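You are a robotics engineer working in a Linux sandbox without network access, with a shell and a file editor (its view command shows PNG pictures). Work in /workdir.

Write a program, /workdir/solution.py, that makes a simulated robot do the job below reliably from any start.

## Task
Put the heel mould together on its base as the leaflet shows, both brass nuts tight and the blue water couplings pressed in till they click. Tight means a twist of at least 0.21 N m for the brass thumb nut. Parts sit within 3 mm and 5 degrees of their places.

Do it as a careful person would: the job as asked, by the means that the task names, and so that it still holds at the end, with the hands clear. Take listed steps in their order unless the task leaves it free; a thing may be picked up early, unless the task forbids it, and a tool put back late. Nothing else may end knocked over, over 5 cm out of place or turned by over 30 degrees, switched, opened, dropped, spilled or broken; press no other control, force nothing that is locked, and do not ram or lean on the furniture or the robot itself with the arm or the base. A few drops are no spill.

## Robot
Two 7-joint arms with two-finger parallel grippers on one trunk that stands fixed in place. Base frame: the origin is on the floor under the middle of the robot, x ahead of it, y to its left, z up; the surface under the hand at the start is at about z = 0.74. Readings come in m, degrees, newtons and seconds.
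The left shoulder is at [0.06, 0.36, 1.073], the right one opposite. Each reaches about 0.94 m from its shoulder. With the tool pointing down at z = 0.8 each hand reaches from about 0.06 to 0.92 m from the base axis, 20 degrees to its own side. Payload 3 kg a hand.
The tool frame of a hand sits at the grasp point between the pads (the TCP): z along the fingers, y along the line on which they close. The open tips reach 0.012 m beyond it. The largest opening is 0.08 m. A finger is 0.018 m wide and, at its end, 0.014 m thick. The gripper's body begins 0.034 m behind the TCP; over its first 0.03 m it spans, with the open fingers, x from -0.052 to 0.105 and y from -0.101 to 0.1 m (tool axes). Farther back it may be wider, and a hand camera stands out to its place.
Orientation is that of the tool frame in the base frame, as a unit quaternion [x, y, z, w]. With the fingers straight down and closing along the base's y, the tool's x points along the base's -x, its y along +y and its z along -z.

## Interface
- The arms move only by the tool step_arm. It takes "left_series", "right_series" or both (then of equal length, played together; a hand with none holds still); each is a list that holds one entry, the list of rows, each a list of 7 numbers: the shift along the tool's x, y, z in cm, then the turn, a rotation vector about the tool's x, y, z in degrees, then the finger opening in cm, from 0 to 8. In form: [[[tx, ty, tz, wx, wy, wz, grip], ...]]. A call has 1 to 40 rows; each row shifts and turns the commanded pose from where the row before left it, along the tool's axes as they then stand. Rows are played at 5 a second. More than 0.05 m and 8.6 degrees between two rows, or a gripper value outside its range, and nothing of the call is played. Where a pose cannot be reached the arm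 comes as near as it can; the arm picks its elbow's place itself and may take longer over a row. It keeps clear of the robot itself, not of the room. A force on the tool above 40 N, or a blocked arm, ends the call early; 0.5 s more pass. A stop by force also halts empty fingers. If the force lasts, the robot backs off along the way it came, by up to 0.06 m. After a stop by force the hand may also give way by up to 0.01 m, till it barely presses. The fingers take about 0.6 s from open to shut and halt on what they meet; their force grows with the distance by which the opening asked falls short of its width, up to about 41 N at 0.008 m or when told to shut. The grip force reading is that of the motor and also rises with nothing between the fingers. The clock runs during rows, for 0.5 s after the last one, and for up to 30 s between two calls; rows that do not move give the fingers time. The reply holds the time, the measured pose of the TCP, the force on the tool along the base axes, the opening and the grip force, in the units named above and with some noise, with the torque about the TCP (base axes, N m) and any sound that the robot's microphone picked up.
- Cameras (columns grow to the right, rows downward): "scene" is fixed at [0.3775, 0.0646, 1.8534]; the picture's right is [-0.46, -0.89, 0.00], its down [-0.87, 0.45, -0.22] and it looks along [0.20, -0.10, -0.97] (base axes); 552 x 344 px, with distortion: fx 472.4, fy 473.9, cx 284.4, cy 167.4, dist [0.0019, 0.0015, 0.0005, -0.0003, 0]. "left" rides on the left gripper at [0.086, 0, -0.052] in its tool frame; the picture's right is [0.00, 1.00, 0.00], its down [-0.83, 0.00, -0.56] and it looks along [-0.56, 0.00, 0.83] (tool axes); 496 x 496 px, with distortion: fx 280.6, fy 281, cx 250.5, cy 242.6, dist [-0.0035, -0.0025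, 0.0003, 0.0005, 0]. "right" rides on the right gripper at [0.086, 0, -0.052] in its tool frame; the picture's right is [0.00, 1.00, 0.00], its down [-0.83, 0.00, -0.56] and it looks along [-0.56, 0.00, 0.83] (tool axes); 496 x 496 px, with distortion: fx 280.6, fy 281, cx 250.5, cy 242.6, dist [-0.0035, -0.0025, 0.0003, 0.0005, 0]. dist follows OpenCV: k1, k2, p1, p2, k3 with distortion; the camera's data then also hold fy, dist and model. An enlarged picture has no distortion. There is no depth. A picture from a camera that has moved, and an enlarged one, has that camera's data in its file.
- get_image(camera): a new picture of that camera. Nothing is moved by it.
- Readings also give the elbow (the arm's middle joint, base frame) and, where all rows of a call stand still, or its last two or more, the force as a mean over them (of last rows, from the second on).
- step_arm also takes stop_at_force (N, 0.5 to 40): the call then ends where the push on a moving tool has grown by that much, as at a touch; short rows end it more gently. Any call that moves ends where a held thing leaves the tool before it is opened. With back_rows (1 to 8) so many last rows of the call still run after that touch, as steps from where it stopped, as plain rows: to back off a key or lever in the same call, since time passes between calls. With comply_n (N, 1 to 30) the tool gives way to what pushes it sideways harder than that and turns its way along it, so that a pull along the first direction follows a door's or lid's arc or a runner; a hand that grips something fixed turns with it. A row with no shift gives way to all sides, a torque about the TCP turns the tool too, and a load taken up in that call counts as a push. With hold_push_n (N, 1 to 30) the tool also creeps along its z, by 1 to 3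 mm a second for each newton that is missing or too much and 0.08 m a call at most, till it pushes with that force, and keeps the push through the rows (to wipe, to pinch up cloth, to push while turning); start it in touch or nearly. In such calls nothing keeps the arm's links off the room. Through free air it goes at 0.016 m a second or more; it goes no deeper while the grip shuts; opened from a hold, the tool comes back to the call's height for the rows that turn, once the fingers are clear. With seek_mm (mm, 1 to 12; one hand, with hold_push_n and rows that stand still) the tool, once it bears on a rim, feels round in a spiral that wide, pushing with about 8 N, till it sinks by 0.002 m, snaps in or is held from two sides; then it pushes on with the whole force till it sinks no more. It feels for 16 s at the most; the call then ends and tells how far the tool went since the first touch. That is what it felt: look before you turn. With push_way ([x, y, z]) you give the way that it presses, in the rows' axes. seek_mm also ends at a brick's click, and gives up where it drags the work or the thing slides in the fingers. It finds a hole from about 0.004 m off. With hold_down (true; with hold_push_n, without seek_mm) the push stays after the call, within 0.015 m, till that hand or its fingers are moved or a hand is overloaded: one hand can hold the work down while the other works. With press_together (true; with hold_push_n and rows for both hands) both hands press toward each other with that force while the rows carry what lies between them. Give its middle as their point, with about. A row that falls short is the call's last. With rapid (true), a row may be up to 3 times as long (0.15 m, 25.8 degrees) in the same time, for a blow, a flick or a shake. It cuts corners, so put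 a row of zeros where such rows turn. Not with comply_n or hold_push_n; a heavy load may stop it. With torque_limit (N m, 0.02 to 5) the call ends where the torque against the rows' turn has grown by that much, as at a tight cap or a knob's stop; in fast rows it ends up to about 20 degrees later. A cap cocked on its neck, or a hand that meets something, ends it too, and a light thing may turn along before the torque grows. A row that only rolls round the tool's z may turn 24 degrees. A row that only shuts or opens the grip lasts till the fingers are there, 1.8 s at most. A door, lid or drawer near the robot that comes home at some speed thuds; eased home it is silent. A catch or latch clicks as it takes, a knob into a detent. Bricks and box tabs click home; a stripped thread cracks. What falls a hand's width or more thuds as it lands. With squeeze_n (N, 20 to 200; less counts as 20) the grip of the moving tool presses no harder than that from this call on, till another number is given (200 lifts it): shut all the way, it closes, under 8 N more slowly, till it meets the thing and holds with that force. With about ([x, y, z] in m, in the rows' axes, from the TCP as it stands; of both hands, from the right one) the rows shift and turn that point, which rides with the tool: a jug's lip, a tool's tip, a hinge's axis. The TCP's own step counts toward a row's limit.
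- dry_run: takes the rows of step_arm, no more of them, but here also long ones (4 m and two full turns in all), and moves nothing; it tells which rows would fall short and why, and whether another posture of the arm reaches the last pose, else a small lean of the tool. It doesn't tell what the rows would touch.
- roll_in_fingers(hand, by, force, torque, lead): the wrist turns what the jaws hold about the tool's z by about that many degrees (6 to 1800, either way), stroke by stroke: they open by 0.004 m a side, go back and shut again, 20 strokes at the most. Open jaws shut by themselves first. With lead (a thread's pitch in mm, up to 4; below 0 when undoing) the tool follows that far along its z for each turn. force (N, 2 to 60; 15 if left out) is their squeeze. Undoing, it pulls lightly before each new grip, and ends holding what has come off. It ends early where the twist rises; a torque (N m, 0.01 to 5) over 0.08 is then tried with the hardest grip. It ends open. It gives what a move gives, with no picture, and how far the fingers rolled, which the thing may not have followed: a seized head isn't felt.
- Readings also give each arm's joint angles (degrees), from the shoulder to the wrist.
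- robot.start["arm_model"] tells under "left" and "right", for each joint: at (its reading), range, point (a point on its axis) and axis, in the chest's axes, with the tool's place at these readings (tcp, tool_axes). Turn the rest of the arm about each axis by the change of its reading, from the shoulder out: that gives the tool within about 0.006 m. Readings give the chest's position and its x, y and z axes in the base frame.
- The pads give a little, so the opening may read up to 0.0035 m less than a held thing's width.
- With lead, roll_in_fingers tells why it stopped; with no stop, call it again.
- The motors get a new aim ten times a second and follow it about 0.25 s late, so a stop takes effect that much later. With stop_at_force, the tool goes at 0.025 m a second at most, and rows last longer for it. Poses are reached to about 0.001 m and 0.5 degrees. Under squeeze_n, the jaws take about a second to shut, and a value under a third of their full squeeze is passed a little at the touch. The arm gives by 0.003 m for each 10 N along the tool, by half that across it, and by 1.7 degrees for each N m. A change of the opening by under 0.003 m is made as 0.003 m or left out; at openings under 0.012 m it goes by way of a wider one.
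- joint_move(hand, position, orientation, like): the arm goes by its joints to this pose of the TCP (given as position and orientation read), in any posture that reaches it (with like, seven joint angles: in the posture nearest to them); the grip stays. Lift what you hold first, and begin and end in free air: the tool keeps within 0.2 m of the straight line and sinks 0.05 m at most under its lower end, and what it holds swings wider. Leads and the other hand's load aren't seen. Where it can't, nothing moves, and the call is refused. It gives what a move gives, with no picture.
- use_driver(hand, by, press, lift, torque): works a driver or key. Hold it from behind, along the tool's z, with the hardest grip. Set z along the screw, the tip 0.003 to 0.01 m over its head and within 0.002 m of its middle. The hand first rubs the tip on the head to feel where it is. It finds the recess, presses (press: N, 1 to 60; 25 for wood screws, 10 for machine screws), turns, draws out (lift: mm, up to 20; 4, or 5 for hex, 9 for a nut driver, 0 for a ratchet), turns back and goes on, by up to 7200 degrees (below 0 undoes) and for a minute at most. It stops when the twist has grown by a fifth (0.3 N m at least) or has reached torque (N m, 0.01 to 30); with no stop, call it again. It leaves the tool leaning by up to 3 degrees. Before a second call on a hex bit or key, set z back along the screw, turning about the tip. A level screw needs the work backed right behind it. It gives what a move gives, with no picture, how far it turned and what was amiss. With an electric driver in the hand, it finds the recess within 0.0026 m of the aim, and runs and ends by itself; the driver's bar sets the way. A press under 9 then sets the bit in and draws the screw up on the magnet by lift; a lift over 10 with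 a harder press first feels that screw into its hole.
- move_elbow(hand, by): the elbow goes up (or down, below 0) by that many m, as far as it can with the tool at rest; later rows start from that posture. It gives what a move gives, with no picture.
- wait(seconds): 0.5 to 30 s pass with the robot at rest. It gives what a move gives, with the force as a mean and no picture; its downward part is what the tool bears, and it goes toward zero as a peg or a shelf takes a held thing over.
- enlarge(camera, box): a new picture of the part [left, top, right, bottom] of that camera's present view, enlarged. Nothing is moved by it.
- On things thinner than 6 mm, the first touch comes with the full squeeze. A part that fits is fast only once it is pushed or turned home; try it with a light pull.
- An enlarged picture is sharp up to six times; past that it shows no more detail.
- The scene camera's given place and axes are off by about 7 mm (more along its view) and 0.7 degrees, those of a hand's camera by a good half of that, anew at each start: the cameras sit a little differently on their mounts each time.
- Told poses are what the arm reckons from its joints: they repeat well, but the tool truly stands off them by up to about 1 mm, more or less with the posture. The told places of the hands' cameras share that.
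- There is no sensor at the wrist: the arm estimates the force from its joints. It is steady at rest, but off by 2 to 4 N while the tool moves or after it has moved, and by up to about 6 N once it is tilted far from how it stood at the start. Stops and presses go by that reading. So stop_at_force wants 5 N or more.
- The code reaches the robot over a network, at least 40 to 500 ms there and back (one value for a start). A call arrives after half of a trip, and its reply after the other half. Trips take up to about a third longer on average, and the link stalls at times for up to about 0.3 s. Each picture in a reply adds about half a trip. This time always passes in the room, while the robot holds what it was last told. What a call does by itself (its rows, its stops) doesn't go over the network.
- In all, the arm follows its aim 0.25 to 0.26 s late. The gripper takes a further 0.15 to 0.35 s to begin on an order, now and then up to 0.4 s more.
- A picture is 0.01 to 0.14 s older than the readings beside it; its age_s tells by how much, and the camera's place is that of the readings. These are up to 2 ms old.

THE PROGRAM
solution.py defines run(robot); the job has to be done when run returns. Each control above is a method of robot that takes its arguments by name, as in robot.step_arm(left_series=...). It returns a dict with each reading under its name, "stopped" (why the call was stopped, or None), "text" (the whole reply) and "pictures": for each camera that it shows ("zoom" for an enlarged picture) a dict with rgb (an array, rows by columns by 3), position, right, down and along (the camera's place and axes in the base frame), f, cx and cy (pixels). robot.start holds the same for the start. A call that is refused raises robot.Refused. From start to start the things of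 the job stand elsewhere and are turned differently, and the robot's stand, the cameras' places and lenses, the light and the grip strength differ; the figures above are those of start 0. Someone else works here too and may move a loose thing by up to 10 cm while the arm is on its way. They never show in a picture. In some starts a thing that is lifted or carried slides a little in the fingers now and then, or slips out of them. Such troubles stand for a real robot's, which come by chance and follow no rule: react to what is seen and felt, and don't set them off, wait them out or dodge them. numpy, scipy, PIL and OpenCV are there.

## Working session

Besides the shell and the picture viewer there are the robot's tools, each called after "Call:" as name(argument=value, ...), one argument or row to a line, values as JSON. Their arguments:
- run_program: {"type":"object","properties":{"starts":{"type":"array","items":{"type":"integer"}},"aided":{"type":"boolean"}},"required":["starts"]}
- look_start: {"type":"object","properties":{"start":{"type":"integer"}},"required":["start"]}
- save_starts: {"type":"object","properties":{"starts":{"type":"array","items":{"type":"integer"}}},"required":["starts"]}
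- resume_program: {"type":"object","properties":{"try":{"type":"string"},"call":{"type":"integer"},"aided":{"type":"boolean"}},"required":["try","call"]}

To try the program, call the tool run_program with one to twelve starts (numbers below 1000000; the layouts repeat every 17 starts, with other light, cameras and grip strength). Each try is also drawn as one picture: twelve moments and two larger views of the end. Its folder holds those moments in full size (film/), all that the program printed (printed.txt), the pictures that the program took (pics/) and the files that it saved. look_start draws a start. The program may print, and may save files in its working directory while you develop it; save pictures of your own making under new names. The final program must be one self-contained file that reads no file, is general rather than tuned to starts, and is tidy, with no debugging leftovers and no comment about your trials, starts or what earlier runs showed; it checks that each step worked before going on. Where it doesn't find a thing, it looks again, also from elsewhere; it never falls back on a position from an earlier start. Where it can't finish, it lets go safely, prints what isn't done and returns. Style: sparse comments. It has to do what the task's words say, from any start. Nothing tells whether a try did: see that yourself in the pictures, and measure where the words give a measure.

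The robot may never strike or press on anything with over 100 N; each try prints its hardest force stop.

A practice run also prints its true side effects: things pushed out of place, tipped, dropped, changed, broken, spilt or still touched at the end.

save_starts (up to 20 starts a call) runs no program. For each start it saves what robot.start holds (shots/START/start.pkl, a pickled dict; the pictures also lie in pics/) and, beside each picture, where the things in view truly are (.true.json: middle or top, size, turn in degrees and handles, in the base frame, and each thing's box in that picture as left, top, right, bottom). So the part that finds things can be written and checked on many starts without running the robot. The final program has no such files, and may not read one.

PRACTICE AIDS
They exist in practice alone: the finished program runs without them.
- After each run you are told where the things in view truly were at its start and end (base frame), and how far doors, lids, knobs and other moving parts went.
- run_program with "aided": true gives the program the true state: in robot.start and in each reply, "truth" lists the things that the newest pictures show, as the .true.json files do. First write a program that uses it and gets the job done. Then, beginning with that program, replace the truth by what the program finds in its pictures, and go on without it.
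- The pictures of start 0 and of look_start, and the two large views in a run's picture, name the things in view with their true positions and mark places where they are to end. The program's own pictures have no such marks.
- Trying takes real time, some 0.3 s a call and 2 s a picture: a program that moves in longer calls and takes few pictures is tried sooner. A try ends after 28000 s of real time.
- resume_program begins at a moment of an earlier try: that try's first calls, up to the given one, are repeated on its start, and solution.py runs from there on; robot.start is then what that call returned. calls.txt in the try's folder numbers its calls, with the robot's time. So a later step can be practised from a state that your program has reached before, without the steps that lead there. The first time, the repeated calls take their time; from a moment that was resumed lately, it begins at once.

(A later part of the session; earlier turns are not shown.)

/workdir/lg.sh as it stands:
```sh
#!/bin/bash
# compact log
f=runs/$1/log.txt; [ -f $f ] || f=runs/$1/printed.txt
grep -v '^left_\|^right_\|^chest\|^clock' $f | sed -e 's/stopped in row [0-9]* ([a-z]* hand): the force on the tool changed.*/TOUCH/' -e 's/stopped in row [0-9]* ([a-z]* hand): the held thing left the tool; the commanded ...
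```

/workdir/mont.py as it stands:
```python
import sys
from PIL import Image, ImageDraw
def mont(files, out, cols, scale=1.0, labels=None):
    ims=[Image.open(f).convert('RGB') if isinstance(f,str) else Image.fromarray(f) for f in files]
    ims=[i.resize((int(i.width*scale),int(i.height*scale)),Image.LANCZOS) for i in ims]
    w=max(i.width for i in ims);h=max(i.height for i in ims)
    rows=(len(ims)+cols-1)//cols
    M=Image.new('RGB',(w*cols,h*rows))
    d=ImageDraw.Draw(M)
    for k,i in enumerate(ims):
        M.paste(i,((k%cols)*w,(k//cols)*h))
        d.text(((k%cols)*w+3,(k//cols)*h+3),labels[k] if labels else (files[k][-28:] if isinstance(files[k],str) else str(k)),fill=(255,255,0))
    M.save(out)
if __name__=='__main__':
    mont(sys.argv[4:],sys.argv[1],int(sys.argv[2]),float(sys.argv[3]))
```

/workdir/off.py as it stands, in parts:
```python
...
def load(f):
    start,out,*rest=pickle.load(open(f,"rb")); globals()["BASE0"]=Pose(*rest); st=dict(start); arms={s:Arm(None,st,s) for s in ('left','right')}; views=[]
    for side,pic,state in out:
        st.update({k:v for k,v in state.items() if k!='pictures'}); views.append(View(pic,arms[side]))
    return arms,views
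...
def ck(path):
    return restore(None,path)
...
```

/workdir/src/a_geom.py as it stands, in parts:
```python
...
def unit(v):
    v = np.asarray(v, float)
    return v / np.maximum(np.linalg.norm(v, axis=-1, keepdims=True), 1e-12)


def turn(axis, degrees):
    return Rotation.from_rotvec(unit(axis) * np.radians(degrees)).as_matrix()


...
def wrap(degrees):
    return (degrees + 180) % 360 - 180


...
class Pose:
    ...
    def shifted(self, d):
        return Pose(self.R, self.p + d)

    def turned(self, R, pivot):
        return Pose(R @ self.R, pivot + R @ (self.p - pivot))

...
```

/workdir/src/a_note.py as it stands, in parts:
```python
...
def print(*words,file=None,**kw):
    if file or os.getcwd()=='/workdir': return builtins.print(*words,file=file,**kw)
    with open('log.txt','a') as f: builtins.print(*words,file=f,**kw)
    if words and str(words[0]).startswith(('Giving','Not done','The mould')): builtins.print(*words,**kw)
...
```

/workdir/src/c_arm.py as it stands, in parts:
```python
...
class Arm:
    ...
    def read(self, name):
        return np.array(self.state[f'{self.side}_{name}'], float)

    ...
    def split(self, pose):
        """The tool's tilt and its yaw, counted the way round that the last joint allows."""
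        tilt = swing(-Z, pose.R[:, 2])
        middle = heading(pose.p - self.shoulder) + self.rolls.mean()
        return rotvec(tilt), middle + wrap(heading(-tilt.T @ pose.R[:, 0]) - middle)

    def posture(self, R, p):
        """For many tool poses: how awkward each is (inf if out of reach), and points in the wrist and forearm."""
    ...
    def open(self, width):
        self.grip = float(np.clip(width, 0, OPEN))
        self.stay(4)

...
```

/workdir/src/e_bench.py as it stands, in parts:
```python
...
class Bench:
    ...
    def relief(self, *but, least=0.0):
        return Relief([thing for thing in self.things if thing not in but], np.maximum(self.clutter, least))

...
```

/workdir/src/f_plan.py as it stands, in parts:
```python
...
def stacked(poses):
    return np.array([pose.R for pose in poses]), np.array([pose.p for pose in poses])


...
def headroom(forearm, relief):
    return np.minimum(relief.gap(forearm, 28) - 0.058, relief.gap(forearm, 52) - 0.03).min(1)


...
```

```bash
cd /workdir; for s in 72 77 78; do echo "-- $s"; W=200 ./lg.sh 026_start$s | awk '/== water/{p=1} p' | grep -v "^CK\| host\| no \| dry\|confirm\|identify\| shut" | cut -c1-210; done
```

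```text
-- 72
== water coupling [0.757 0.179 0.749] to [0.413 -0.236 0.749] left 2.78 yaw 29 lean 0 z 18.8 > yaw -1 lean -0 z 18.4 clock 208.8
 lower [-0.3 0.1 0.4] [-0.1 -0.3 1.6] None 
 lower [-0.8 0.9 0.6] [-0.3 1.5 5.5] None 
== pull left 0.08 yaw -180 lean 25 z 17.6 0.05
 lower [-1.1 0.4 0.4] [0.2 -0.1 1.5] None 
 pulled [-0.3 0.6 2.7] [4.5 1.7 8.4] None
found cover plate [0.7806 0.1018 0.7403] 0.1 0.67 1.0 19.47
== cover plate [0.781 0.102 0.748] to [0.396 0.26 0.74 ] left 5.87 yaw -90 lean 0 z 14.1 > yaw 45 lean -0 z 13.8 clock 278.4
 lower [-0.1 0.4 -0.4] [1.4 -0.5 3.6] None 
 lower [0.5 1.3 0. ] [0.3 -0.2 -0.5] None 
== core pin [0.699 -0.141 0.758] to core pin at -32 mm right 1.7 yaw -60 lean 0 z 29.2 > yaw -30 lean -0 z 35.4 clock 310.3
 lower [-0.2 0.2 0.4] [0.8 2.1 -0.8] None 
 s011 in hand 0.9 [-0.2 0.2 0.6] [-0.1 -0.2 -0. ]
 lower [-0.3 0.1 0. ] [0.4 0.5 -0.7] None 
 lower [-0.2 0.1 -0.1] [2.2 1.5 -0.8] None 
 s013 seated [0.87 0.82 0.82] [-0.5 0.4 -1.4] 0.61 True
== core pin [0.48 0.18 0.758] to core pin at +32 mm left 2.47 yaw -30 lean 0 z 29.5 > yaw -30 lean -0 z 35.4 clock 351.8
 lower [-0.3 -0.3 0.3] [0. 2.3 0.8] None 
 s015 in hand 0.88 [0.2 0.1 1.1] [-0. -0.3 -0. ]
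 lower [0.1 0.4 -0.2] [-0.7 -0.1 2.8] None 
 lower [0.2 -0.2 -0.8] [-0.4 0.8 0.6] None 
 s017 seated [0.88 0.85 0.8 ] [0.1 -0.1 0.5] 0.17 True
== cavity block [0.548 0.067 0.766] to cavity block at +18 mm left 0.36 yaw -98 lean 0 z 49.0 > yaw -90 lean -0 z 68.6 clock 391.9
 lower [0.1 -0.3 0.3] [0.5 -0.3 1.8] None 
 s019 in hand 0.91 [-0. 0.2 0. ] [-0.2 -0. -0. ]
 lower [0.3 -0.4 0.4] [0.8 1.1 1.3] None 
 lower [-0.1 0.1 0.8] [0.2 0.5 4.4] None 
 s021 seated [0.86 0.82 0.78] [0.4 -0.2 0.7] 0.26 True
== cavity block [0.631 -0.172 0.766] to cavity block at -18 mm right 0.46 yaw 6 lean 0 z 47.2 > yaw 90 lean -0 z 67.1 clock 426.1
 lower [0.1 0.4 -0.3] [-0.8 1.4 1. ] None 
 s023 in hand 0.88 [-0.3 1.4 0.1] [0.1 -0.2 -0. ]
 lower [-0.1 -0.1 -0.2] [-0.4 0.3 -2.3] None 
 lower [-0. -0.2 0.4] [-2.3 0.4 2.4] None 
 s025 seated [0.84 0.79 0.75] [-0.9 0.4 0.8] 0.32 True
== cavity block [0.564 -0.196 0.766] to cavity block at -47 mm right 0.77 yaw -170 lean 0 z 48.4 > yaw 90 lean -0 z 68.6 clock 466.5
 lower [0. 0.3 -0.9] [-0.1 0.8 -0.2] None 
 s027 in hand 0.93 [1.1 0.9 -0.1] [-0.1 0.1 0. ]
 lower [-0.2 0.5 -1.1] [0.5 1.5 -2.8] None 
 lower [0.2 -0. 0.6] [-0.1 1.3 -0.2] None 
 s029 seated [0.83 0.8 0.75] [-0.9 0.3 0.7] 0.11 True
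== cavity block [0.619 0.277 0.766] to cavity block at +47 mm left 1.02 yaw -140 lean 0 z 53.1 > yaw -90 lean 0 z 73.1 clock 506.0
 lower [-0.6 -0.1 -0.3] [-0.4 -0.3 2.2] None 
 s031 in hand 0.92 [-0.2 0.2 0.2] [0.2 0.1 -0.2]
 lower [-0.1 0.3 -0. ] [-1.2 0.1 0.9] None 
 lower [0.5 -0.1 0.7] [-1.8 -0.2 5.4] None 
 s033 seated [0.78 0.74 0.69] [0.6 -0.3 0.7] 0.14 True
== locking block [0.606 0.116 0.761] to locking block at +69 mm left 1.68 yaw 179 lean 0 z 38.3 > yaw -90 lean 0 z 58.2 clock 551.5
 lower [0.1 -0.4 -0.4] [-0.9 -1. 1.1] None 
 s035 in hand 0.94 [0.1 0.3 -0.6] [-0. 0.2 0. ]
 lower [-0.1 -0.1 -1.3] [1. -0.1 0.7] None 
 lower [0.5 -0.2 0.6] [0. -0.7 4.5] None 
 s037 seated [0.85 0.77 0.8 ] [0.9 -0.6 0.8] 0.63 True
== locking block [0.577 -0.28 0.761] to locking block at -69 mm right 5.49 yaw 62 lean 25 z 48.0 > yaw 90 lean 25 z 68.4 clock 592.7
 lower [0.2 0.2 0.8] [-0.2 0.8 0. ] None 
 s039 in hand 0.96 [-0.7 1.5 -0.5] [-0. -0. 0.]
 lower [0.7 -1.3 0.3] [0.2 0.3 -4.2] None 
 lower [-0.2 0.3 0. ] [-1.1 0.4 1.4] None 
 s041 seated [0.89 0.79 0.82] [-0.6 0.9 0.7] 0.76 True
== seat core [0.474 -0.101 0.748] to seat core at +32 mm left 0.91 yaw 0 lean 0 z 19.5 > yaw -0 lean 0 z 86.1 clock 636.4
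 lower [0.3 0.1 -0.1] [-0.9 -0.3 1.5] None 
 s043 in hand 0.92 [0.2 0.2 -0.1] [0. -0.1 -0. ]
 lower [0.1 0.4 0.1] [1.4 0.5 1.4] None 
 lower [0.2 -0.2 0.4] [-0.8 -0.4 3.8] None 
 s045 seated [0.87 0.83 0.79] [0.5 -0.4 0.4] 0.1 True
== seat core [0.525 0.25 0.749] to seat core at -32 mm left 1.16 yaw 45 lean 0 z 19.9 > yaw 45 lean -0 z 86.1 clock 675.4
 lower [-0.7 -0.5 0.2] [1.6 0.7 -0.3] None 
 s047 in hand 0.85 [0.1 0.3 0.1] [0.1 -0.1 -0. ]
 lower [-0. 0.4 -0.6] [0.5 0.8 -0.1] None 
 lower [0.2 0.1 0.3] [-0.4 -0.2 2.2] None 
 s049 seated [0.81 0.77 0.73] [0.9 -0.3 0.3] 0.15 True
== guide pillar [0.816 0.335 0.794] to guide pillar at +96 mm left 0.1 yaw -165 lean 0 z 86.6 > yaw 60 lean -0 z 86.5 clock 705.9
 lower [0.1 -0. 0. ] [0. 0.8 2.2] None 
 s051 in hand 0.76 [-0.1 0.3 0.9] [-0. -0. 0.]
 lower [-0.4 -0.3 -0.5] [-0.4 0.4 1.8] None 
 lower [-0.2 -0.3 1.2] [-1.4 0.9 4.3] None 
 s053 seated [0.79 0.76 0.73] [0.5 -0.2 0.5] 0.21 True
== guide pillar [0.831 -0.218 0.793] to guide pillar at -96 mm right 0.81 yaw 150 lean 0 z 94.6 > yaw 61 lean -0 z 95.5 clock 751.1
 lower [-0.1 0.4 -0.6] [1.1 0.9 -0.2] None 
 s055 in hand 0.9 [0.7 1.4 0.3] [0.1 0. -0. ]
 lower [0.8 0.8 -0.4] [1.5 1.1 -1.9] None 
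 lower [0.2 -0. 0.9] [-0.6 0.6 1.5] None 
 s057 seated [0.88 0.83 0.79] [-1.1 0.4 0.2] 0.24 True
== cover plate [0.396 0.261 0.748] to cover plate right 2.74 yaw -135 lean 0 z 17.1 > yaw 90 lean -0 z 100.4 clock 795.0
 lower [-0.1 -0.7 0. ] [-0.2 0.5 -0.6] None 
 s059 in hand 0.84 [-0.1 1.3 0.2] [-0.1 -0.2 -0. ]
 lower [-0. -0.5 -0.5] [0.3 1.7 -6. ] None 
 lower [0.1 0.4 -0. ] [-0.3 0.6 -2.4] None 
 s061 seated [0.82 0.78 0.74] [-0.8 0.4 0.1] 0.26 True
== thumb nut [0.502 -0.013 0.749] to thumb nut at +128 mm left 0.42 yaw -45 lean 0 z 19.0 > yaw -46 lean 0 z 114.7 clock 833.3
 lower [0.4 0.4 -0.1] [0.4 0.9 1.5] None 
 s063 in hand 0.88 [0.2 0.5 -0.4] [0. 0. -0.]
 lower [0. 0.4 -0.8] [-1.6 0. 1.3] None 
 lower [0.1 -0.5 7.8] [1.1 0.3 2.3] TOUCH
 roll [-0.3 -0.2 2.5] None fingers rolled: 1090.0 | strokes: 7 937.2
 roll [-0.2 -0.3 0.3] None fingers rolled: 414.0 | strokes: 7 1053.7
 roll [-0.4 -0.8 1.3] TWIST fingers rolled: 169.0 | strokes: 4 1089.2
 roll [-0.5 -1. 1.2] TWIST fingers rolled: 1.0 | strokes: 2 1101.9
 s065 seated [0.8 0.77 0.73] [0.7 -0. -0.2] 0.36 True
== thumb nut [0.394 0.079 0.75 ] to thumb nut at -128 mm right 1.02 yaw 45 lean 0 z 19.1 > yaw 45 lean -0 z 114.7 clock 1106.7
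 lower [-0.7 0.4 0.6] [0.9 0.7 -1. ] None 
 s067 in hand 0.86 [-0.1 1.2 -0.2] [-0.2 -0.1 0. ]
 lower [0. 0.5 -0.5] [-0.3 1.7 -2.5] None 
 lower [0.5 0.8 7.7] [-0.6 1.2 -0.2] TOUCH
 roll [1.3 1.6 4.3] None fingers rolled: 1040.0 | strokes: 7 1208.4
 roll [1.3 1.3 0.2] None fingers rolled: 900.0 | strokes: 6 1274.2
 roll [1.1 1.7 -0.6] TWIST fingers rolled: 235.0 | strokes: 4 1311.4
 roll [1.1 2. -0.7] TWIST fingers rolled: 1.0 | strokes: 2 1324.1
 s069 seated [0.87 0.82 0.79] [-1.2 0.3 -0.1] 0.55 True
== sprue bush [0.711 0.376 0.757] to sprue bush at +32 mm left 0.14 yaw -90 lean 0 z 33.7 > yaw -60 lean -0 z 108.9 clock 1328.9
 lower [0.7 -1. 0.2] [-1.1 0.1 3.1] None 
 s071 in hand 0.92 [-0.8 0.2 -0.1] [0.1 0.1 -0. ]
 lower [0.6 -0.1 0.4] [-0.3 0.9 1.1] None 
 lower [0.5 -0.5 11.3] [0.8 1. 1.9] TOUCH
 push -11.5 [-1.3 4.4 16.9] None 
 push 0.0 [-3.8 6.2 22.7] None 
 s073 seated [0.85 0.8 0.8 ] [0.3 -0.6 0.5] 0.74 True
== sprue bush [0.393 -0.021 0.757] to sprue bush at -32 mm left 0.9 yaw -105 lean 0 z 33.4 > yaw -59 lean 0 z 108.9 clock 1373.3
 lower [0.3 0.3 -0.9] [-0.1 0.3 0.3] None 
 s075 in hand 0.91 [-0.3 0.4 0.2] [0. -0.1 0. ]
 lower [-0.2 0. -0.1] [0.5 1.1 1.7] None 
 lower [0.3 -0.3 -0.1] [-0.7 0.6 6.9] None 
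 push 0.0 [-8.5 5.5 23.4] None 
 s077 seated [0.88 0.82 0.81] [-0.4 -0.7 0.2] 0.39 True
== water coupling [0.593 -0.059 0.748] to water coupling at -64 mm right 4.21 yaw 154 lean 35 z 17.7 > yaw 75 lean -55 z 116.7 clock 1409.4
 lower [-0.3 0.7 -0.4] [-0.3 0.1 -0.8] None 
 s079 in hand 0.62 [1.7 1.1 -0.1] [-0.1 1. 0.1]
 lower [-0.1 0.1 0.3] [-0.4 0.9 -1.9] None 
 lower [0.6 0. 6.9] [-0.6 1.1 -1.9] TOUCH
 lower [-0.2 -0.3 6.7] [-2.1 1. -1.1] TOUCH
 lower [0.1 0.5 6.8] [-0.8 0.3 -0.7] TOUCH
 lower [-0.1 -0.2 1.6] [-2.5 0.3 7.8] None 
 HEARD heard: snap 1455.9
 push -5.8 [-5.4 -0.5 23. ] None heard: snap
 push -0.1 [-5.7 -0.6 24.9] None 
 s081 seated [0.49 0.45 0.73] [-2.1 -0.3 0.2] 0.24 True
== water coupling [0.395 -0.237 0.749] to water coupling at +64 mm left 5.45 yaw 179 lean 35 z 16.3 > yaw -60 lean -55 z 116.7 clock 1465.3
 lower [0.5 -0.3 0.1] [0.5 -0.2 2.1] None 
 s083 in hand 0.88 [0.5 0.2 -0.1] [-0. -0. 0.]
 lower [-0. 0.1 0.2] [-0.4 -0.9 1.7] None 
 lower [0.1 -1.3 1.5] [0.7 -3.1 7.2] None 
 push -4.0 [-0.2 0. 24.9] None 
 push 0.0 [0.5 -0.1 23.2] None 
 s085 seated [0.81 0.76 0.69] [-0.4 -0.5 1.4] 0.31 False
== secure water coupling at +64 mm 1.43 0
 lower [0. -0.7 2.1] [-0.5 1.4 6.8] None 
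 HEARD heard: snap 1527.0
 push -1.5 [-7.4 3.5 29.2] None heard: snap
 push 0.0 [-8.3 3.7 31.5] None 
 s086 seated [0.78 0.73 0.69] [0.1 -0.1 0.4] 0.49 True
The mould is assembled.
-- 77
== water coupling [0.747 0.295 0.748] to water coupling at +64 mm left 5.05 yaw 147 lean 50 z 18.5 > yaw -90 lean -40 z 113.3 clock 1323.7
 lower [-0.2 -0.4 0.2] [2.7 -2.3 1.6] None 
 s081 in hand 0.89 [-0.4 0. -0.5] [-0. 0.1 0. ]
 lower [-0.5 0. 0.5] [2.8 -0.7 2.7] None 
 lower [0.4 -0.5 5.1] [1.8 -1.7 0.4] TOUCH
 push -1.2 [-4.7 1.5 24.3] None 
 push -0.4 [-4.4 1.7 24.1] None 
 s083 seated [0.44 0.75 0.41] [0.4 -0. 4. ] 0.54 False
== secure water coupling at +64 mm 3.96 0
 lower [0.5 0.6 3.8] [0. 1. 1.8] TOUCH
 push -0.1 [-6.2 6.7 30. ] None 
 HEARD heard: snap | stops so far: 1, the hardest at 40 N 1384.6
 STOP stopped in row 5 (left hand): the force on the tool passed its limit at 40 N (the readings are from after the stop); the commanded pose is now the measured one 0.01 [0.638 0.013 0.876] heard: sn
 lower [2.8 0.2 0.1] [2.6 0.8 4.6] stopped in row 5 (left hand): the force on the tool passed its limit at 40 N (the readings are from after the stop); the commanded pose is now the measured one heard
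 s084 seated [0.81 0.77 0.75] [0.7 0.4 -0.7] 0.89 True
== water coupling [0.801 -0.113 0.747] to [0.454 0.017 0.749] right 9.56 yaw 33 lean -25 z 16.0 > yaw 168 lean -25 z 17.6 clock 1389.3
 lower [-0.6 -0. -0.1] [-0.2 0.4 -0.8] None stops so far: 1, the hardest at 40 N
 lower [-0.6 -0.4 -0.1] [-0.5 0.7 2.4] None stops so far: 1, the hardest at 40 N
== water coupling [0.455 -0.003 0.749] to water coupling at -64 mm right 4.35 yaw -102 lean 35 z 16.4 > yaw 60 lean -55 z 116.7 clock 1426.8
 lower [0.6 0.1 0.9] [-0.4 0.6 -0.2] None stops so far: 1, the hardest at 40 N
 s088 in hand 0.9 [1.5 -0.3 0.1] [0. -0.1 -0. ]
 lower [0.1 -0.3 0.7] [-1.2 -0.4 -1.1] None stops so far: 1, the hardest at 40 N
 lower [-0.6 0.3 1.6] [-0.8 -0.5 -0.6] TOUCH
 HEARD heard: snap | stops so far: 1, the hardest at 40 N 1457.6
 push -5.4 [-3.1 -1.2 21.7] None heard: snap | stops so far: 1, the hardest at 40 N
 push -0.2 [-3.4 -1.3 26.3] None stops so far: 1, the hardest at 40 N
 s090 seated [0.82 0.79 0.75] [-0.2 0.1 -0.6] 0.14 True
The mould is assembled.
-- 78
== water coupling [0.706 -0.066 0.748] to [0.378 -0.005 0.749] right 1.45 yaw 160 lean 0 z 17.7 > yaw -5 lean -0 z 17.9 clock 90.9
 lower [0.5 -0.2 0.6] [2.4 -0.1 0.3] None 
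 lower [0.7 0.2 -0.1] [2.3 -0.2 0.3] None 
== core pin [0.698 0.035 0.758] to [0.46 0.032 0.74 ] left 1.59 yaw 0 lean 0 z 20.4 > yaw 0 lean -0 z 20.4 clock 149.9
 lower [0.1 -0.4 0.8] [-1.8 0. 0.1] None 
 lower [-0.1 -0.4 0. ] [-2.3 0.3 -2.3] None 
== pull right 0.08 yaw 180 lean 20 z 17.3 0.03
 lower [0. -0.4 0.1] [0.6 -0.1 0.3] None 
 pulled [0.6 -0.1 0.8] [2.9 -1.1 1.9] None
found cover plate [0.728 -0.0206 0.7395] -0.29 0.81 0.99 24.93
== cover plate [0.728 -0.021 0.748] to [0.306 -0.078 0.74 ] left 6.18 yaw -90 lean 0 z 16.3 > yaw -90 lean -0 z 16.8 clock 217.3
 lower [0.1 0.9 -0.5] [-0.2 -1.4 -1.5] None 
 lower [-0. 0.3 0.5] [-1.9 -2.3 -4.2] None 
== core pin [0.606 -0.301 0.758] to core pin at +32 mm right 1.94 yaw 30 lean 0 z 29.2 > yaw 30 lean 0 z 35.4 clock 253.6
 lower [0.5 -0.1 0. ] [0.1 0.4 1.2] None 
 s009 in hand 0.9 [0. 0.5 0.7] [0. -0.2 -0. ]
 lower [-0.3 0. -0.5] [1. 0.4 -0.9] None 
 lower [0.1 0.3 -0.4] [1.8 0.1 0.9] None 
 s011 seated [0.91 0.86 0.82] [-0.2 -0.2 -0.5] 0.22 True
== core pin [0.461 0.032 0.758] to core pin at -32 mm right 2.09 yaw 30 lean 0 z 29.3 > yaw 29 lean -0 z 35.4 clock 292.9
 lower [0.1 0. -0.2] [0. 1.4 0. ] None 
 s013 in hand 0.84 [-0.2 0.6 0.6] [-0. -0.2 -0. ]
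 lower [0.5 0.4 0.5] [0.4 0.4 0.8] None 
 lower [-0.2 0.2 0.1] [-0.9 0.8 2.8] None 
 s015 seated [0.92 0.87 0.83] [-0.5 0.2 -0.7] 0.38 True
== cavity block [0.531 -0.04 0.766] to cavity block at +18 mm right 0.37 yaw 114 lean 0 z 48.5 > yaw 90 lean 0 z 68.6 clock 323.1
 lower [0.2 -0.6 0.1] [0.3 0.4 -0.2] None 
 s017 in hand 0.93 [0.5 1.3 -0.1] [-0.2 0.1 0.1]
 lower [0.1 -0.1 -0.4] [-0.4 0.3 -2. ] None 
 lower [0.3 -0. 0.3] [0.6 1.7 2.3] None 
 s019 seated [0.84 0.8 0.76] [-0.2 -0.2 0.2] 0.2 True
== cavity block [0.754 -0.216 0.766] to cavity block at -18 mm right 1.07 yaw -84 lean 0 z 48.4 > yaw 90 lean -0 z 68.6 clock 356.4
 lower [-0.2 -0.8 -1. ] [0. 0.8 0.6] None 
 s021 in hand 0.94 [0. 1.1 6.1] [-0.1 -0.7 0.1]
 lower [0.2 -0. -0.1] [0.1 1. -1. ] None 
 lower [0.1 0.1 0.4] [-1.8 -0.2 3.9] None 
 s023 seated [0.87 0.83 0.79] [-0.3 -0.2 0.1] 0.24 True
== cavity block [0.445 -0.197 0.766] to cavity block at -47 mm right 1.48 yaw 4 lean 0 z 48.3 > yaw 90 lean -0 z 68.6 clock 393.0
 lower [-0.7 0.3 -0.1] [1.1 -0.1 -0.1] None 
 s025 in hand 0.92 [-1.1 1.4 -0.2] [-0.2 0.3 0.1]
 lower [-0.3 0.6 -1.2] [0.3 -1.4 -2.1] None 
 lower [0. -0.2 0.4] [-2. 1.5 2.7] None 
 s027 seated [0.78 0.74 0.7 ] [-0.1 0.2 0.1] 0.08 True
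== cavity block [0.379 0.2 0.767] to cavity block at +47 mm right 1.56 yaw 43 lean 0 z 49.1 > yaw 90 lean -0 z 68.6 clock 429.4
 lower [0.2 0. 0.1] [0.1 1.2 0.5] None 
 s029 in hand 0.88 [-1.2 1.1 0.1] [-0.1 0.1 -0. ]
 lower [0.5 0.7 -1.4] [1.2 -0.2 -0.7] None 
 lower [0.4 -0. 0.4] [-1.9 0.6 2.3] None 
 s031 seated [0.84 0.8 0.76] [-0.3 0. -0.1] 0.16 True
== locking block [0.503 -0.146 0.761] to locking block at -69 mm right 2.3 yaw -166 lean 0 z 38.6 > yaw 90 lean -0 z 58.2 clock 465.5
 lower [-0.6 0.4 -0.5] [1.4 1.5 0.3] None 
 s033 in hand 0.95 [1.2 1. 0.2] [-0. 0.2 -0. ]
 lower [0.1 -0.1 -0.9] [-0.8 -0.2 -1. ] None 
 lower [-0. 0. 0.3] [0.2 0. 0.9] None 
 s035 seated [0.94 0.9 0.86] [-0.4 0.2 -0. ] 0.79 True
== locking block [0.379 -0.17 0.761] to locking block at +69 mm left 2.79 yaw -14 lean 0 z 37.9 > yaw -90 lean -0 z 58.2 clock 503.4
 lower [0.2 -0.3 0. ] [-1.3 -1.9 -1.6] None 
 s037 in hand 0.92 [0.4 -0.1 -0.7] [0.1 -0.1 -0. ]
 lower [1. -0.3 -1.1] [-1.1 -1.9 -0.7] None 
 lower [-0.2 0.2 0.7] [0.2 -0.3 0.9] None 
 s039 seated [0.88 0.85 0.8 ] [0.6 -0.2 0.6] 0.37 True
== seat core [0.463 0.143 0.749] to seat core at +32 mm right 1.19 yaw -150 lean 0 z 20.4 > yaw -0 lean 0 z 86.1 clock 546.3
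 lower [0. -0. 0.] [0.5 -0.7 -1.5] None 
 s041 in hand 0.93 [1.5 -0. 1.1] [0. -0.2 -0. ]
 lower [0.4 -0.4 -0.5] [0.1 0.5 -1.2] None 
 lower [-0.2 0.6 -0.2] [-0.9 -0.9 2.3] None 
 s043 seated [0.9 0.85 0.82] [-0.9 0.1 -0.9] 0.26 True
== seat core [0.579 -0.374 0.748] to seat core at -32 mm right 1.79 yaw 60 lean 15 z 21.0 > yaw -45 lean 15 z 87.5 clock 589.5
 lower [-0. -0.2 0.5] [0. -0.2 1.3] None 
 s045 in hand 0.92 [-0. -0.8 0.8] [0. 0. 0.]
 lower [-0.5 -0.5 0.3] [0.9 1.4 -0.9] None 
 lower [0.5 0.3 -0.2] [3. 1.2 2.4] None 
 s047 seated [0.84 0.8 0.76] [0.1 0.1 -0.3] 0.14 True
== guide pillar [0.772 0.196 0.792] to guide pillar at +96 mm left 0.09 yaw 15 lean 0 z 83.4 > yaw -58 lean 0 z 85.1 clock 621.1
 lower [0.4 -0. 0.4] [-0.8 -2.7 -0.5] None 
 s049 in hand 0.9 [0.1 0. -0.4] [0.3 0.1 -0. ]
 lower [0.1 -0.1 0.1] [-0.6 -0.3 -1.7] None 
 lower [0.4 0.2 0.9] [-1.6 -0.4 1.4] None 
 s051 seated [0.85 0.81 0.78] [0.8 0.4 0.5] 0.22 True
== guide pillar [0.775 -0.317 0.792] to guide pillar at -96 mm right 0.1 yaw 75 lean 0 z 90.3 > yaw 59 lean 0 z 92.5 clock 660.5
 lower [0.3 -0.1 -0.7] [1.4 0.3 0.7] None 
 STOP SLIP 0.0 [0.5 -0.142 0.888] 
Retrying: the guide pillar slipped out
 socket guide pillar [0.775 -0.317 0.744] 0.18 0.0 0.5 -0.0
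 socket guide pillar [0.659 -0.287 0.744] 0.18 0.0 0.5 -0.0
 socket guide pillar [0.772 0.196 0.744] 0.11 0.0 0.5 -0.0
 socket guide pillar [0.657 0.231 0.744] 0.11 0.0 0.5 -0.0
 socket guide pillar [0.775 -0.317 0.744] 12.68 0.46 0.02 -4.25
 socket guide pillar [0.659 -0.287 0.744] 12.63 0.18 0.07 -7.18
 socket guide pillar [0.772 0.196 0.744] 13.15 0.23 0.65 -2.33
 socket guide pillar [0.657 0.231 0.744] 9.52 0.13 0.04 -6.64
hunch guide pillar [0.458 -0.106 0.747] 2.49
 socket guide pillar [0.775 -0.317 0.744] 0.18 0.0 0.5 -0.0
 socket guide pillar [0.659 -0.287 0.744] 0.18 0.0 0.5 -0.0
 socket guide pillar [0.772 0.196 0.744] 0.11 0.0 0.5 -0.0
 socket guide pillar [0.657 0.231 0.744] 0.11 0.0 0.5 -0.0
found guide pillar [0.459 -0.106 0.7469] 90 0.71 0.84 6.82 0.0 0
found guide pillar [0.459 -0.106 0.7469] 90 0.71 0.84 6.82 0.0 0
== guide pillar [0.459 -0.106 0.747] to guide pillar at -96 mm left 11.72 yaw -39 lean 30 z 16.3 > yaw -45 lean -60 z 88.6 clock 788.0
 lower [-0.6 -0.2 -0.4] [0.7 0.7 -0.5] None 
 s054 in hand 0.77 [-0.2 0.4 0.2] [-0.1 0. 0.2]
 lower [0. 0.3 0. ] [-2.2 -1.6 -0.5] None 
 lower [0.3 -0.1 -0.3] [-2.9 -1.7 5.1] None 
 s056 seated [0.74 0.71 0.43] [0.6 0.7 0.1] 0.16 True
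== cover plate [0.306 -0.078 0.748] to cover plate left 2.2 yaw -90 lean 0 z 17.2 > yaw -90 lean 0 z 100.4 clock 825.1
 lower [0.2 -0.1 -0.5] [-1.3 -0.9 0.3] None 
 s058 in hand 0.87 [0. -0.2 0.1] [0. -0.1 -0.1]
 lower [0.3 0.2 0.8] [-1. -0.8 -6. ] None 
 lower [0.2 0.2 6.2] [-0.5 -1.9 -5. ] TOUCH
 lower [0.2 0.1 6.1] [-1.3 -1.1 -3.5] TOUCH
 lower [-0.5 -0.2 -0.2] [-0.4 -1.2 -1.5] None 
 s060 seated [0.86 0.81 0.78] [0.8 -0.1 0.3] 0.42 True
== thumb nut [0.793 0.296 0.749] to thumb nut at +128 mm left 0.06 yaw 15 lean 0 z 18.9 > yaw -45 lean -0 z 114.7 clock 864.4
 lower [-0. -0.1 -1.1] [-2.7 -2.6 0.7] None 
 s062 in hand 0.9 [0.2 0.3 -0.7] [0. -0.1 0. ]
 lower [0.3 -0.9 0.3] [-0.4 -1.6 -3.5] None 
 lower [-0.4 0.4 7.9] [-0.4 -2.6 -0.9] TOUCH
 roll [0.2 0. 3.6] None fingers rolled: 1100.0 | strokes: 7 959.6
 roll [-0.1 0.1 1.7] None fingers rolled: 900.0 | strokes: 6 1027.5
 roll [0.2 0.5 1.7] TWIST fingers rolled: 180.0 | strokes: 3 1054.2
 roll [0.1 0.5 1.7] TWIST fingers rolled: 1.0 | strokes: 2 1067.0
 s064 seated [0.88 0.84 0.8 ] [0.2 -0. -0.3] 0.13 True
== thumb nut [0.555 0.136 0.749] to thumb nut at -128 mm right 0.97 yaw -15 lean 0 z 14.6 > yaw 45 lean 0 z 110.2 clock 1071.5
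 lower [0.4 0.7 0.7] [1.8 1. 1.1] None 
 s066 in hand 0.89 [-0.7 0.9 -0.4] [0. 0.1 0. ]
 lower [-0. -0. 0.4] [3.3 0.3 0.1] None 
 lower [-0.8 0.9 7.7] [1.5 0.2 0.8] TOUCH
 roll [0.2 1.8 3.9] None fingers rolled: 1060.0 | strokes: 7 1173.9
 roll [0.1 2. 3.7] None fingers rolled: 335.0 | strokes: 6 1233.5
 roll [0.3 2. 4.2] None fingers rolled: 523.0 | strokes: 8 1302.4
 roll [0.4 1.9 4. ] TWIST fingers rolled: 198.0 | strokes: 5 1339.9
 roll [0.5 2.2 3.9] TWIST fingers rolled: 1.0 | strokes: 2 1353.0
 s068 seated [0.84 0.8 0.76] [-0.1 -0.1 -0.5] 0.38 True
== sprue bush [0.764 -0.38 0.757] to sprue bush at +32 mm right 0.14 yaw 90 lean 0 z 33.3 > yaw 59 lean -0 z 108.9 clock 1357.3
 lower [0.1 0.4 0.4] [0.7 0.8 -0.1] None 
 s070 in hand 0.9 [0.9 1. 1.5] [0. -0.3 -0. ]
 lower [0.3 -0.4 -0.7] [0.6 -0.2 -1.2] None 
 lower [-0. -0. 0.6] [-0.5 -0.8 4.2] None 
 push -0.3 [-8.8 -6.5 23.8] None 
 s072 seated [0.91 0.86 0.82] [0.6 -0.1 -0.5] 0.34 True
== sprue bush [0.539 0.069 0.757] to sprue bush at -32 mm right 0.6 yaw 0 lean 0 z 33.7 > yaw 60 lean -0 z 108.9 clock 1392.4
 lower [-0.1 -0. 0.2] [2.3 0.1 -1.2] None 
 s074 in hand 0.88 [-0.5 0.9 0.4] [-0.1 -0.1 -0. ]
 lower [0.1 0.2 0.6] [1.4 -0.9 0.6] None 
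 lower [0. -0.2 -0. ] [-0.4 -0.2 3.8] None 
 push -0.1 [-8. -3.4 23.2] None 
 s076 seated [0.91 0.87 0.82] [0.7 -0.4 -0.8] 0.43 True
== water coupling [0.378 0.012 0.749] to water coupling at -64 mm right 4.0 yaw 85 lean 35 z 16.3 > yaw 60 lean -55 z 116.7 clock 1425.7
 lower [-0.4 -0.1 -0.2] [0.2 0. 0.5] None 
 s078 in hand 0.89 [-0.2 0.8 -0.7] [0. -0. -0.]
 lower [0.3 0.3 0.3] [1.7 1.3 0.1] None 
 lower [-0.2 -0.6 5.4] [-0.4 -1.5 0.4] TOUCH
 lower [-0.5 -0.6 1.1] [-0.9 -0.5 11.9] None 
 push -2.9 [-3.3 -1.9 25.3] None 
 push -0.1 [-3. -2.3 25.5] None 
 s080 seated [0.85 0.81 0.72] [0.4 -0.3 1.3] 0.15 False
== secure water coupling at -64 mm 1.3 0
 lower [1.1 0.1 1.8] [1. -1.3 5.9] None 
 HEARD heard: snap 1473.1
 push -1.9 [-3.6 -5.2 31.3] None heard: snap
 push -0.1 [-3.2 -4.7 29.4] None 
 s081 seated [0.84 0.8 0.76] [0.4 -0.4 -0.3] 0.39 True
== water coupling [0.863 0.22 0.749] to water coupling at +64 mm left 4.98 yaw 108 lean 35 z 16.3 > yaw -60 lean -55 z 116.7 clock 1479.8
 lower [-0.5 -1.2 0.1] [-0.4 -1.3 -0.7] None 
 s083 in hand 0.91 [0.4 0.1 1.1] [-0. -0.1 0. ]
 lower [-0.4 -0.4 0.2] [-2. -1.4 0.1] None 
 lower [-0.1 0.9 1.5] [-3.1 -1. 6.9] None 
 HEARD heard: snap 1514.6
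 push -4.8 [-5. 0.2 25.2] None heard: snap
 push -0.5 [-6.8 0.5 22.9] None 
 s085 seated [0.84 0.79 0.77] [1. 0.5 0.7] 0.23 True
The mould is assembled.
```

```bash
cd /workdir
cat >> off.py <<'E'
ST0=pickle.load(open('/workdir/shots/0/start.pkl','rb'))
def fk(side,q):
    m=ST0['arm_model'][side]; T=Pose(p=ST0['chest position']); ax=[]
    for p,a,d in zip(m['point'],m['axis'],np.subtract(q,m['at'])):
        ax.append((T(p),T.R@a)); T=T@Pose().turned(turn(a,d),np.array(p))
    return T@Pose(np.transpose(m['tool_axes']),m['tcp']),ax
E
cat > k4.py <<'E'
exec(open('off.py').read())
T,ax=fk('left',[-125.4,-86.4,110.5,73.1,67.8,43.5,24.4]); d=np.array([.851,.234,.773])-T.p
print(T.p.round(3),[(p+d).round(3) for p,a in ax[3:]],ax[5][1].round(2))
j=ck('026_start71/ck_1707.4.pkl'); a=j.arms[0]
c,f=a.posture(*stacked([T.shifted(d)])); print(c,f.round(3),headroom(f,j.bench.relief()))
c,f=a.posture(*stacked([T.shifted(d-.0165*Z)])); print(headroom(f,j.bench.relief()))
R=[]
for fn in glob.glob('runs/026_*/arm.txt'):
    for l in open(fn):
        w=l.split(); v=np.array(w[1:],float); k=1 if w[0]=='left' else -1; arm=j.arms[k<0]
        T,ax=fk(w[0],v[9:16]); sh=arm.shoulder; o=unit(ax[5][0]-sh); up=unit(Z-o*o[2]); e=v[16:19]-sh
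        sw=np.degrees(np.arctan2(e@np.cross(up,o)*k,e@up)); c,f=arm.posture(*stacked([T]))
        back=unit(ax[5][0]-(T.p-.207*T.R[:,2])); roll=np.degrees(np.arctan2(back@T.R[:,1],back@T.R[:,0]))
        R.append((sw,np.linalg.norm(f[0,0]-ax[5][0])*1e3,(f[0,0]-ax[5][0])[2]*1e3,wrap(roll-k*v[15]),wrap(roll+k*v[15]),v[14],v[13]))
R=np.array(R)
for lo,hi in ((0,10),(10,25),(25,45),(45,100)):
    m=(np.abs(R[:,0])>=lo)&(np.abs(R[:,0])<hi); print(lo,m.sum(),np.percentile(R[m,1:],[5,50,95],axis=0).round(0).T.tolist())
print([a.rolls for a in j.arms])
E
python3 k4.py
```

```text
[0.847 0.237 0.816] [array([0.31 , 0.144, 1.021]), array([0.687, 0.169, 0.913]), array([0.687, 0.169, 0.913]), array([0.809, 0.207, 0.86 ])] [-0.21  0.96  0.2 ]
[0.] [[[0.704 0.239 0.943]
  [0.66  0.191 0.906]
  [0.646 0.25  0.998]
  [0.603 0.201 0.961]
  [0.589 0.261 1.052]
  [0.545 0.212 1.016]]] [0.05287411]
[0.03679534]
0 461 [[0.0, 4.0, 17.0], [-1.0, -0.0, 1.0], [-0.0, 0.0, 0.0], [-144.0, -0.0, 126.0], [24.0, 62.0, 75.0], [-21.0, 2.0, 15.0]]
10 293 [[10.0, 19.0, 34.0], [-4.0, -0.0, 5.0], [-0.0, 0.0, 0.0], [-131.0, 15.0, 149.0], [29.0, 52.0, 72.0], [-38.0, -13.0, 35.0]]
25 189 [[18.0, 33.0, 58.0], [-4.0, 0.0, 16.0], [-0.0, 0.0, 0.0], [-138.0, 6.0, 135.0], [36.0, 65.0, 78.0], [-59.0, -23.0, 47.0]]
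45 245 [[31.0, 53.0, 86.0], [-6.0, 0.0, 42.0], [-0.0, 0.0, 0.0], [-151.0, -42.0, 139.0], [36.0, 78.0, 99.0], [-99.0, -54.0, 63.0]]
[array([-209.,  119.]), array([-119.,  209.])]
```

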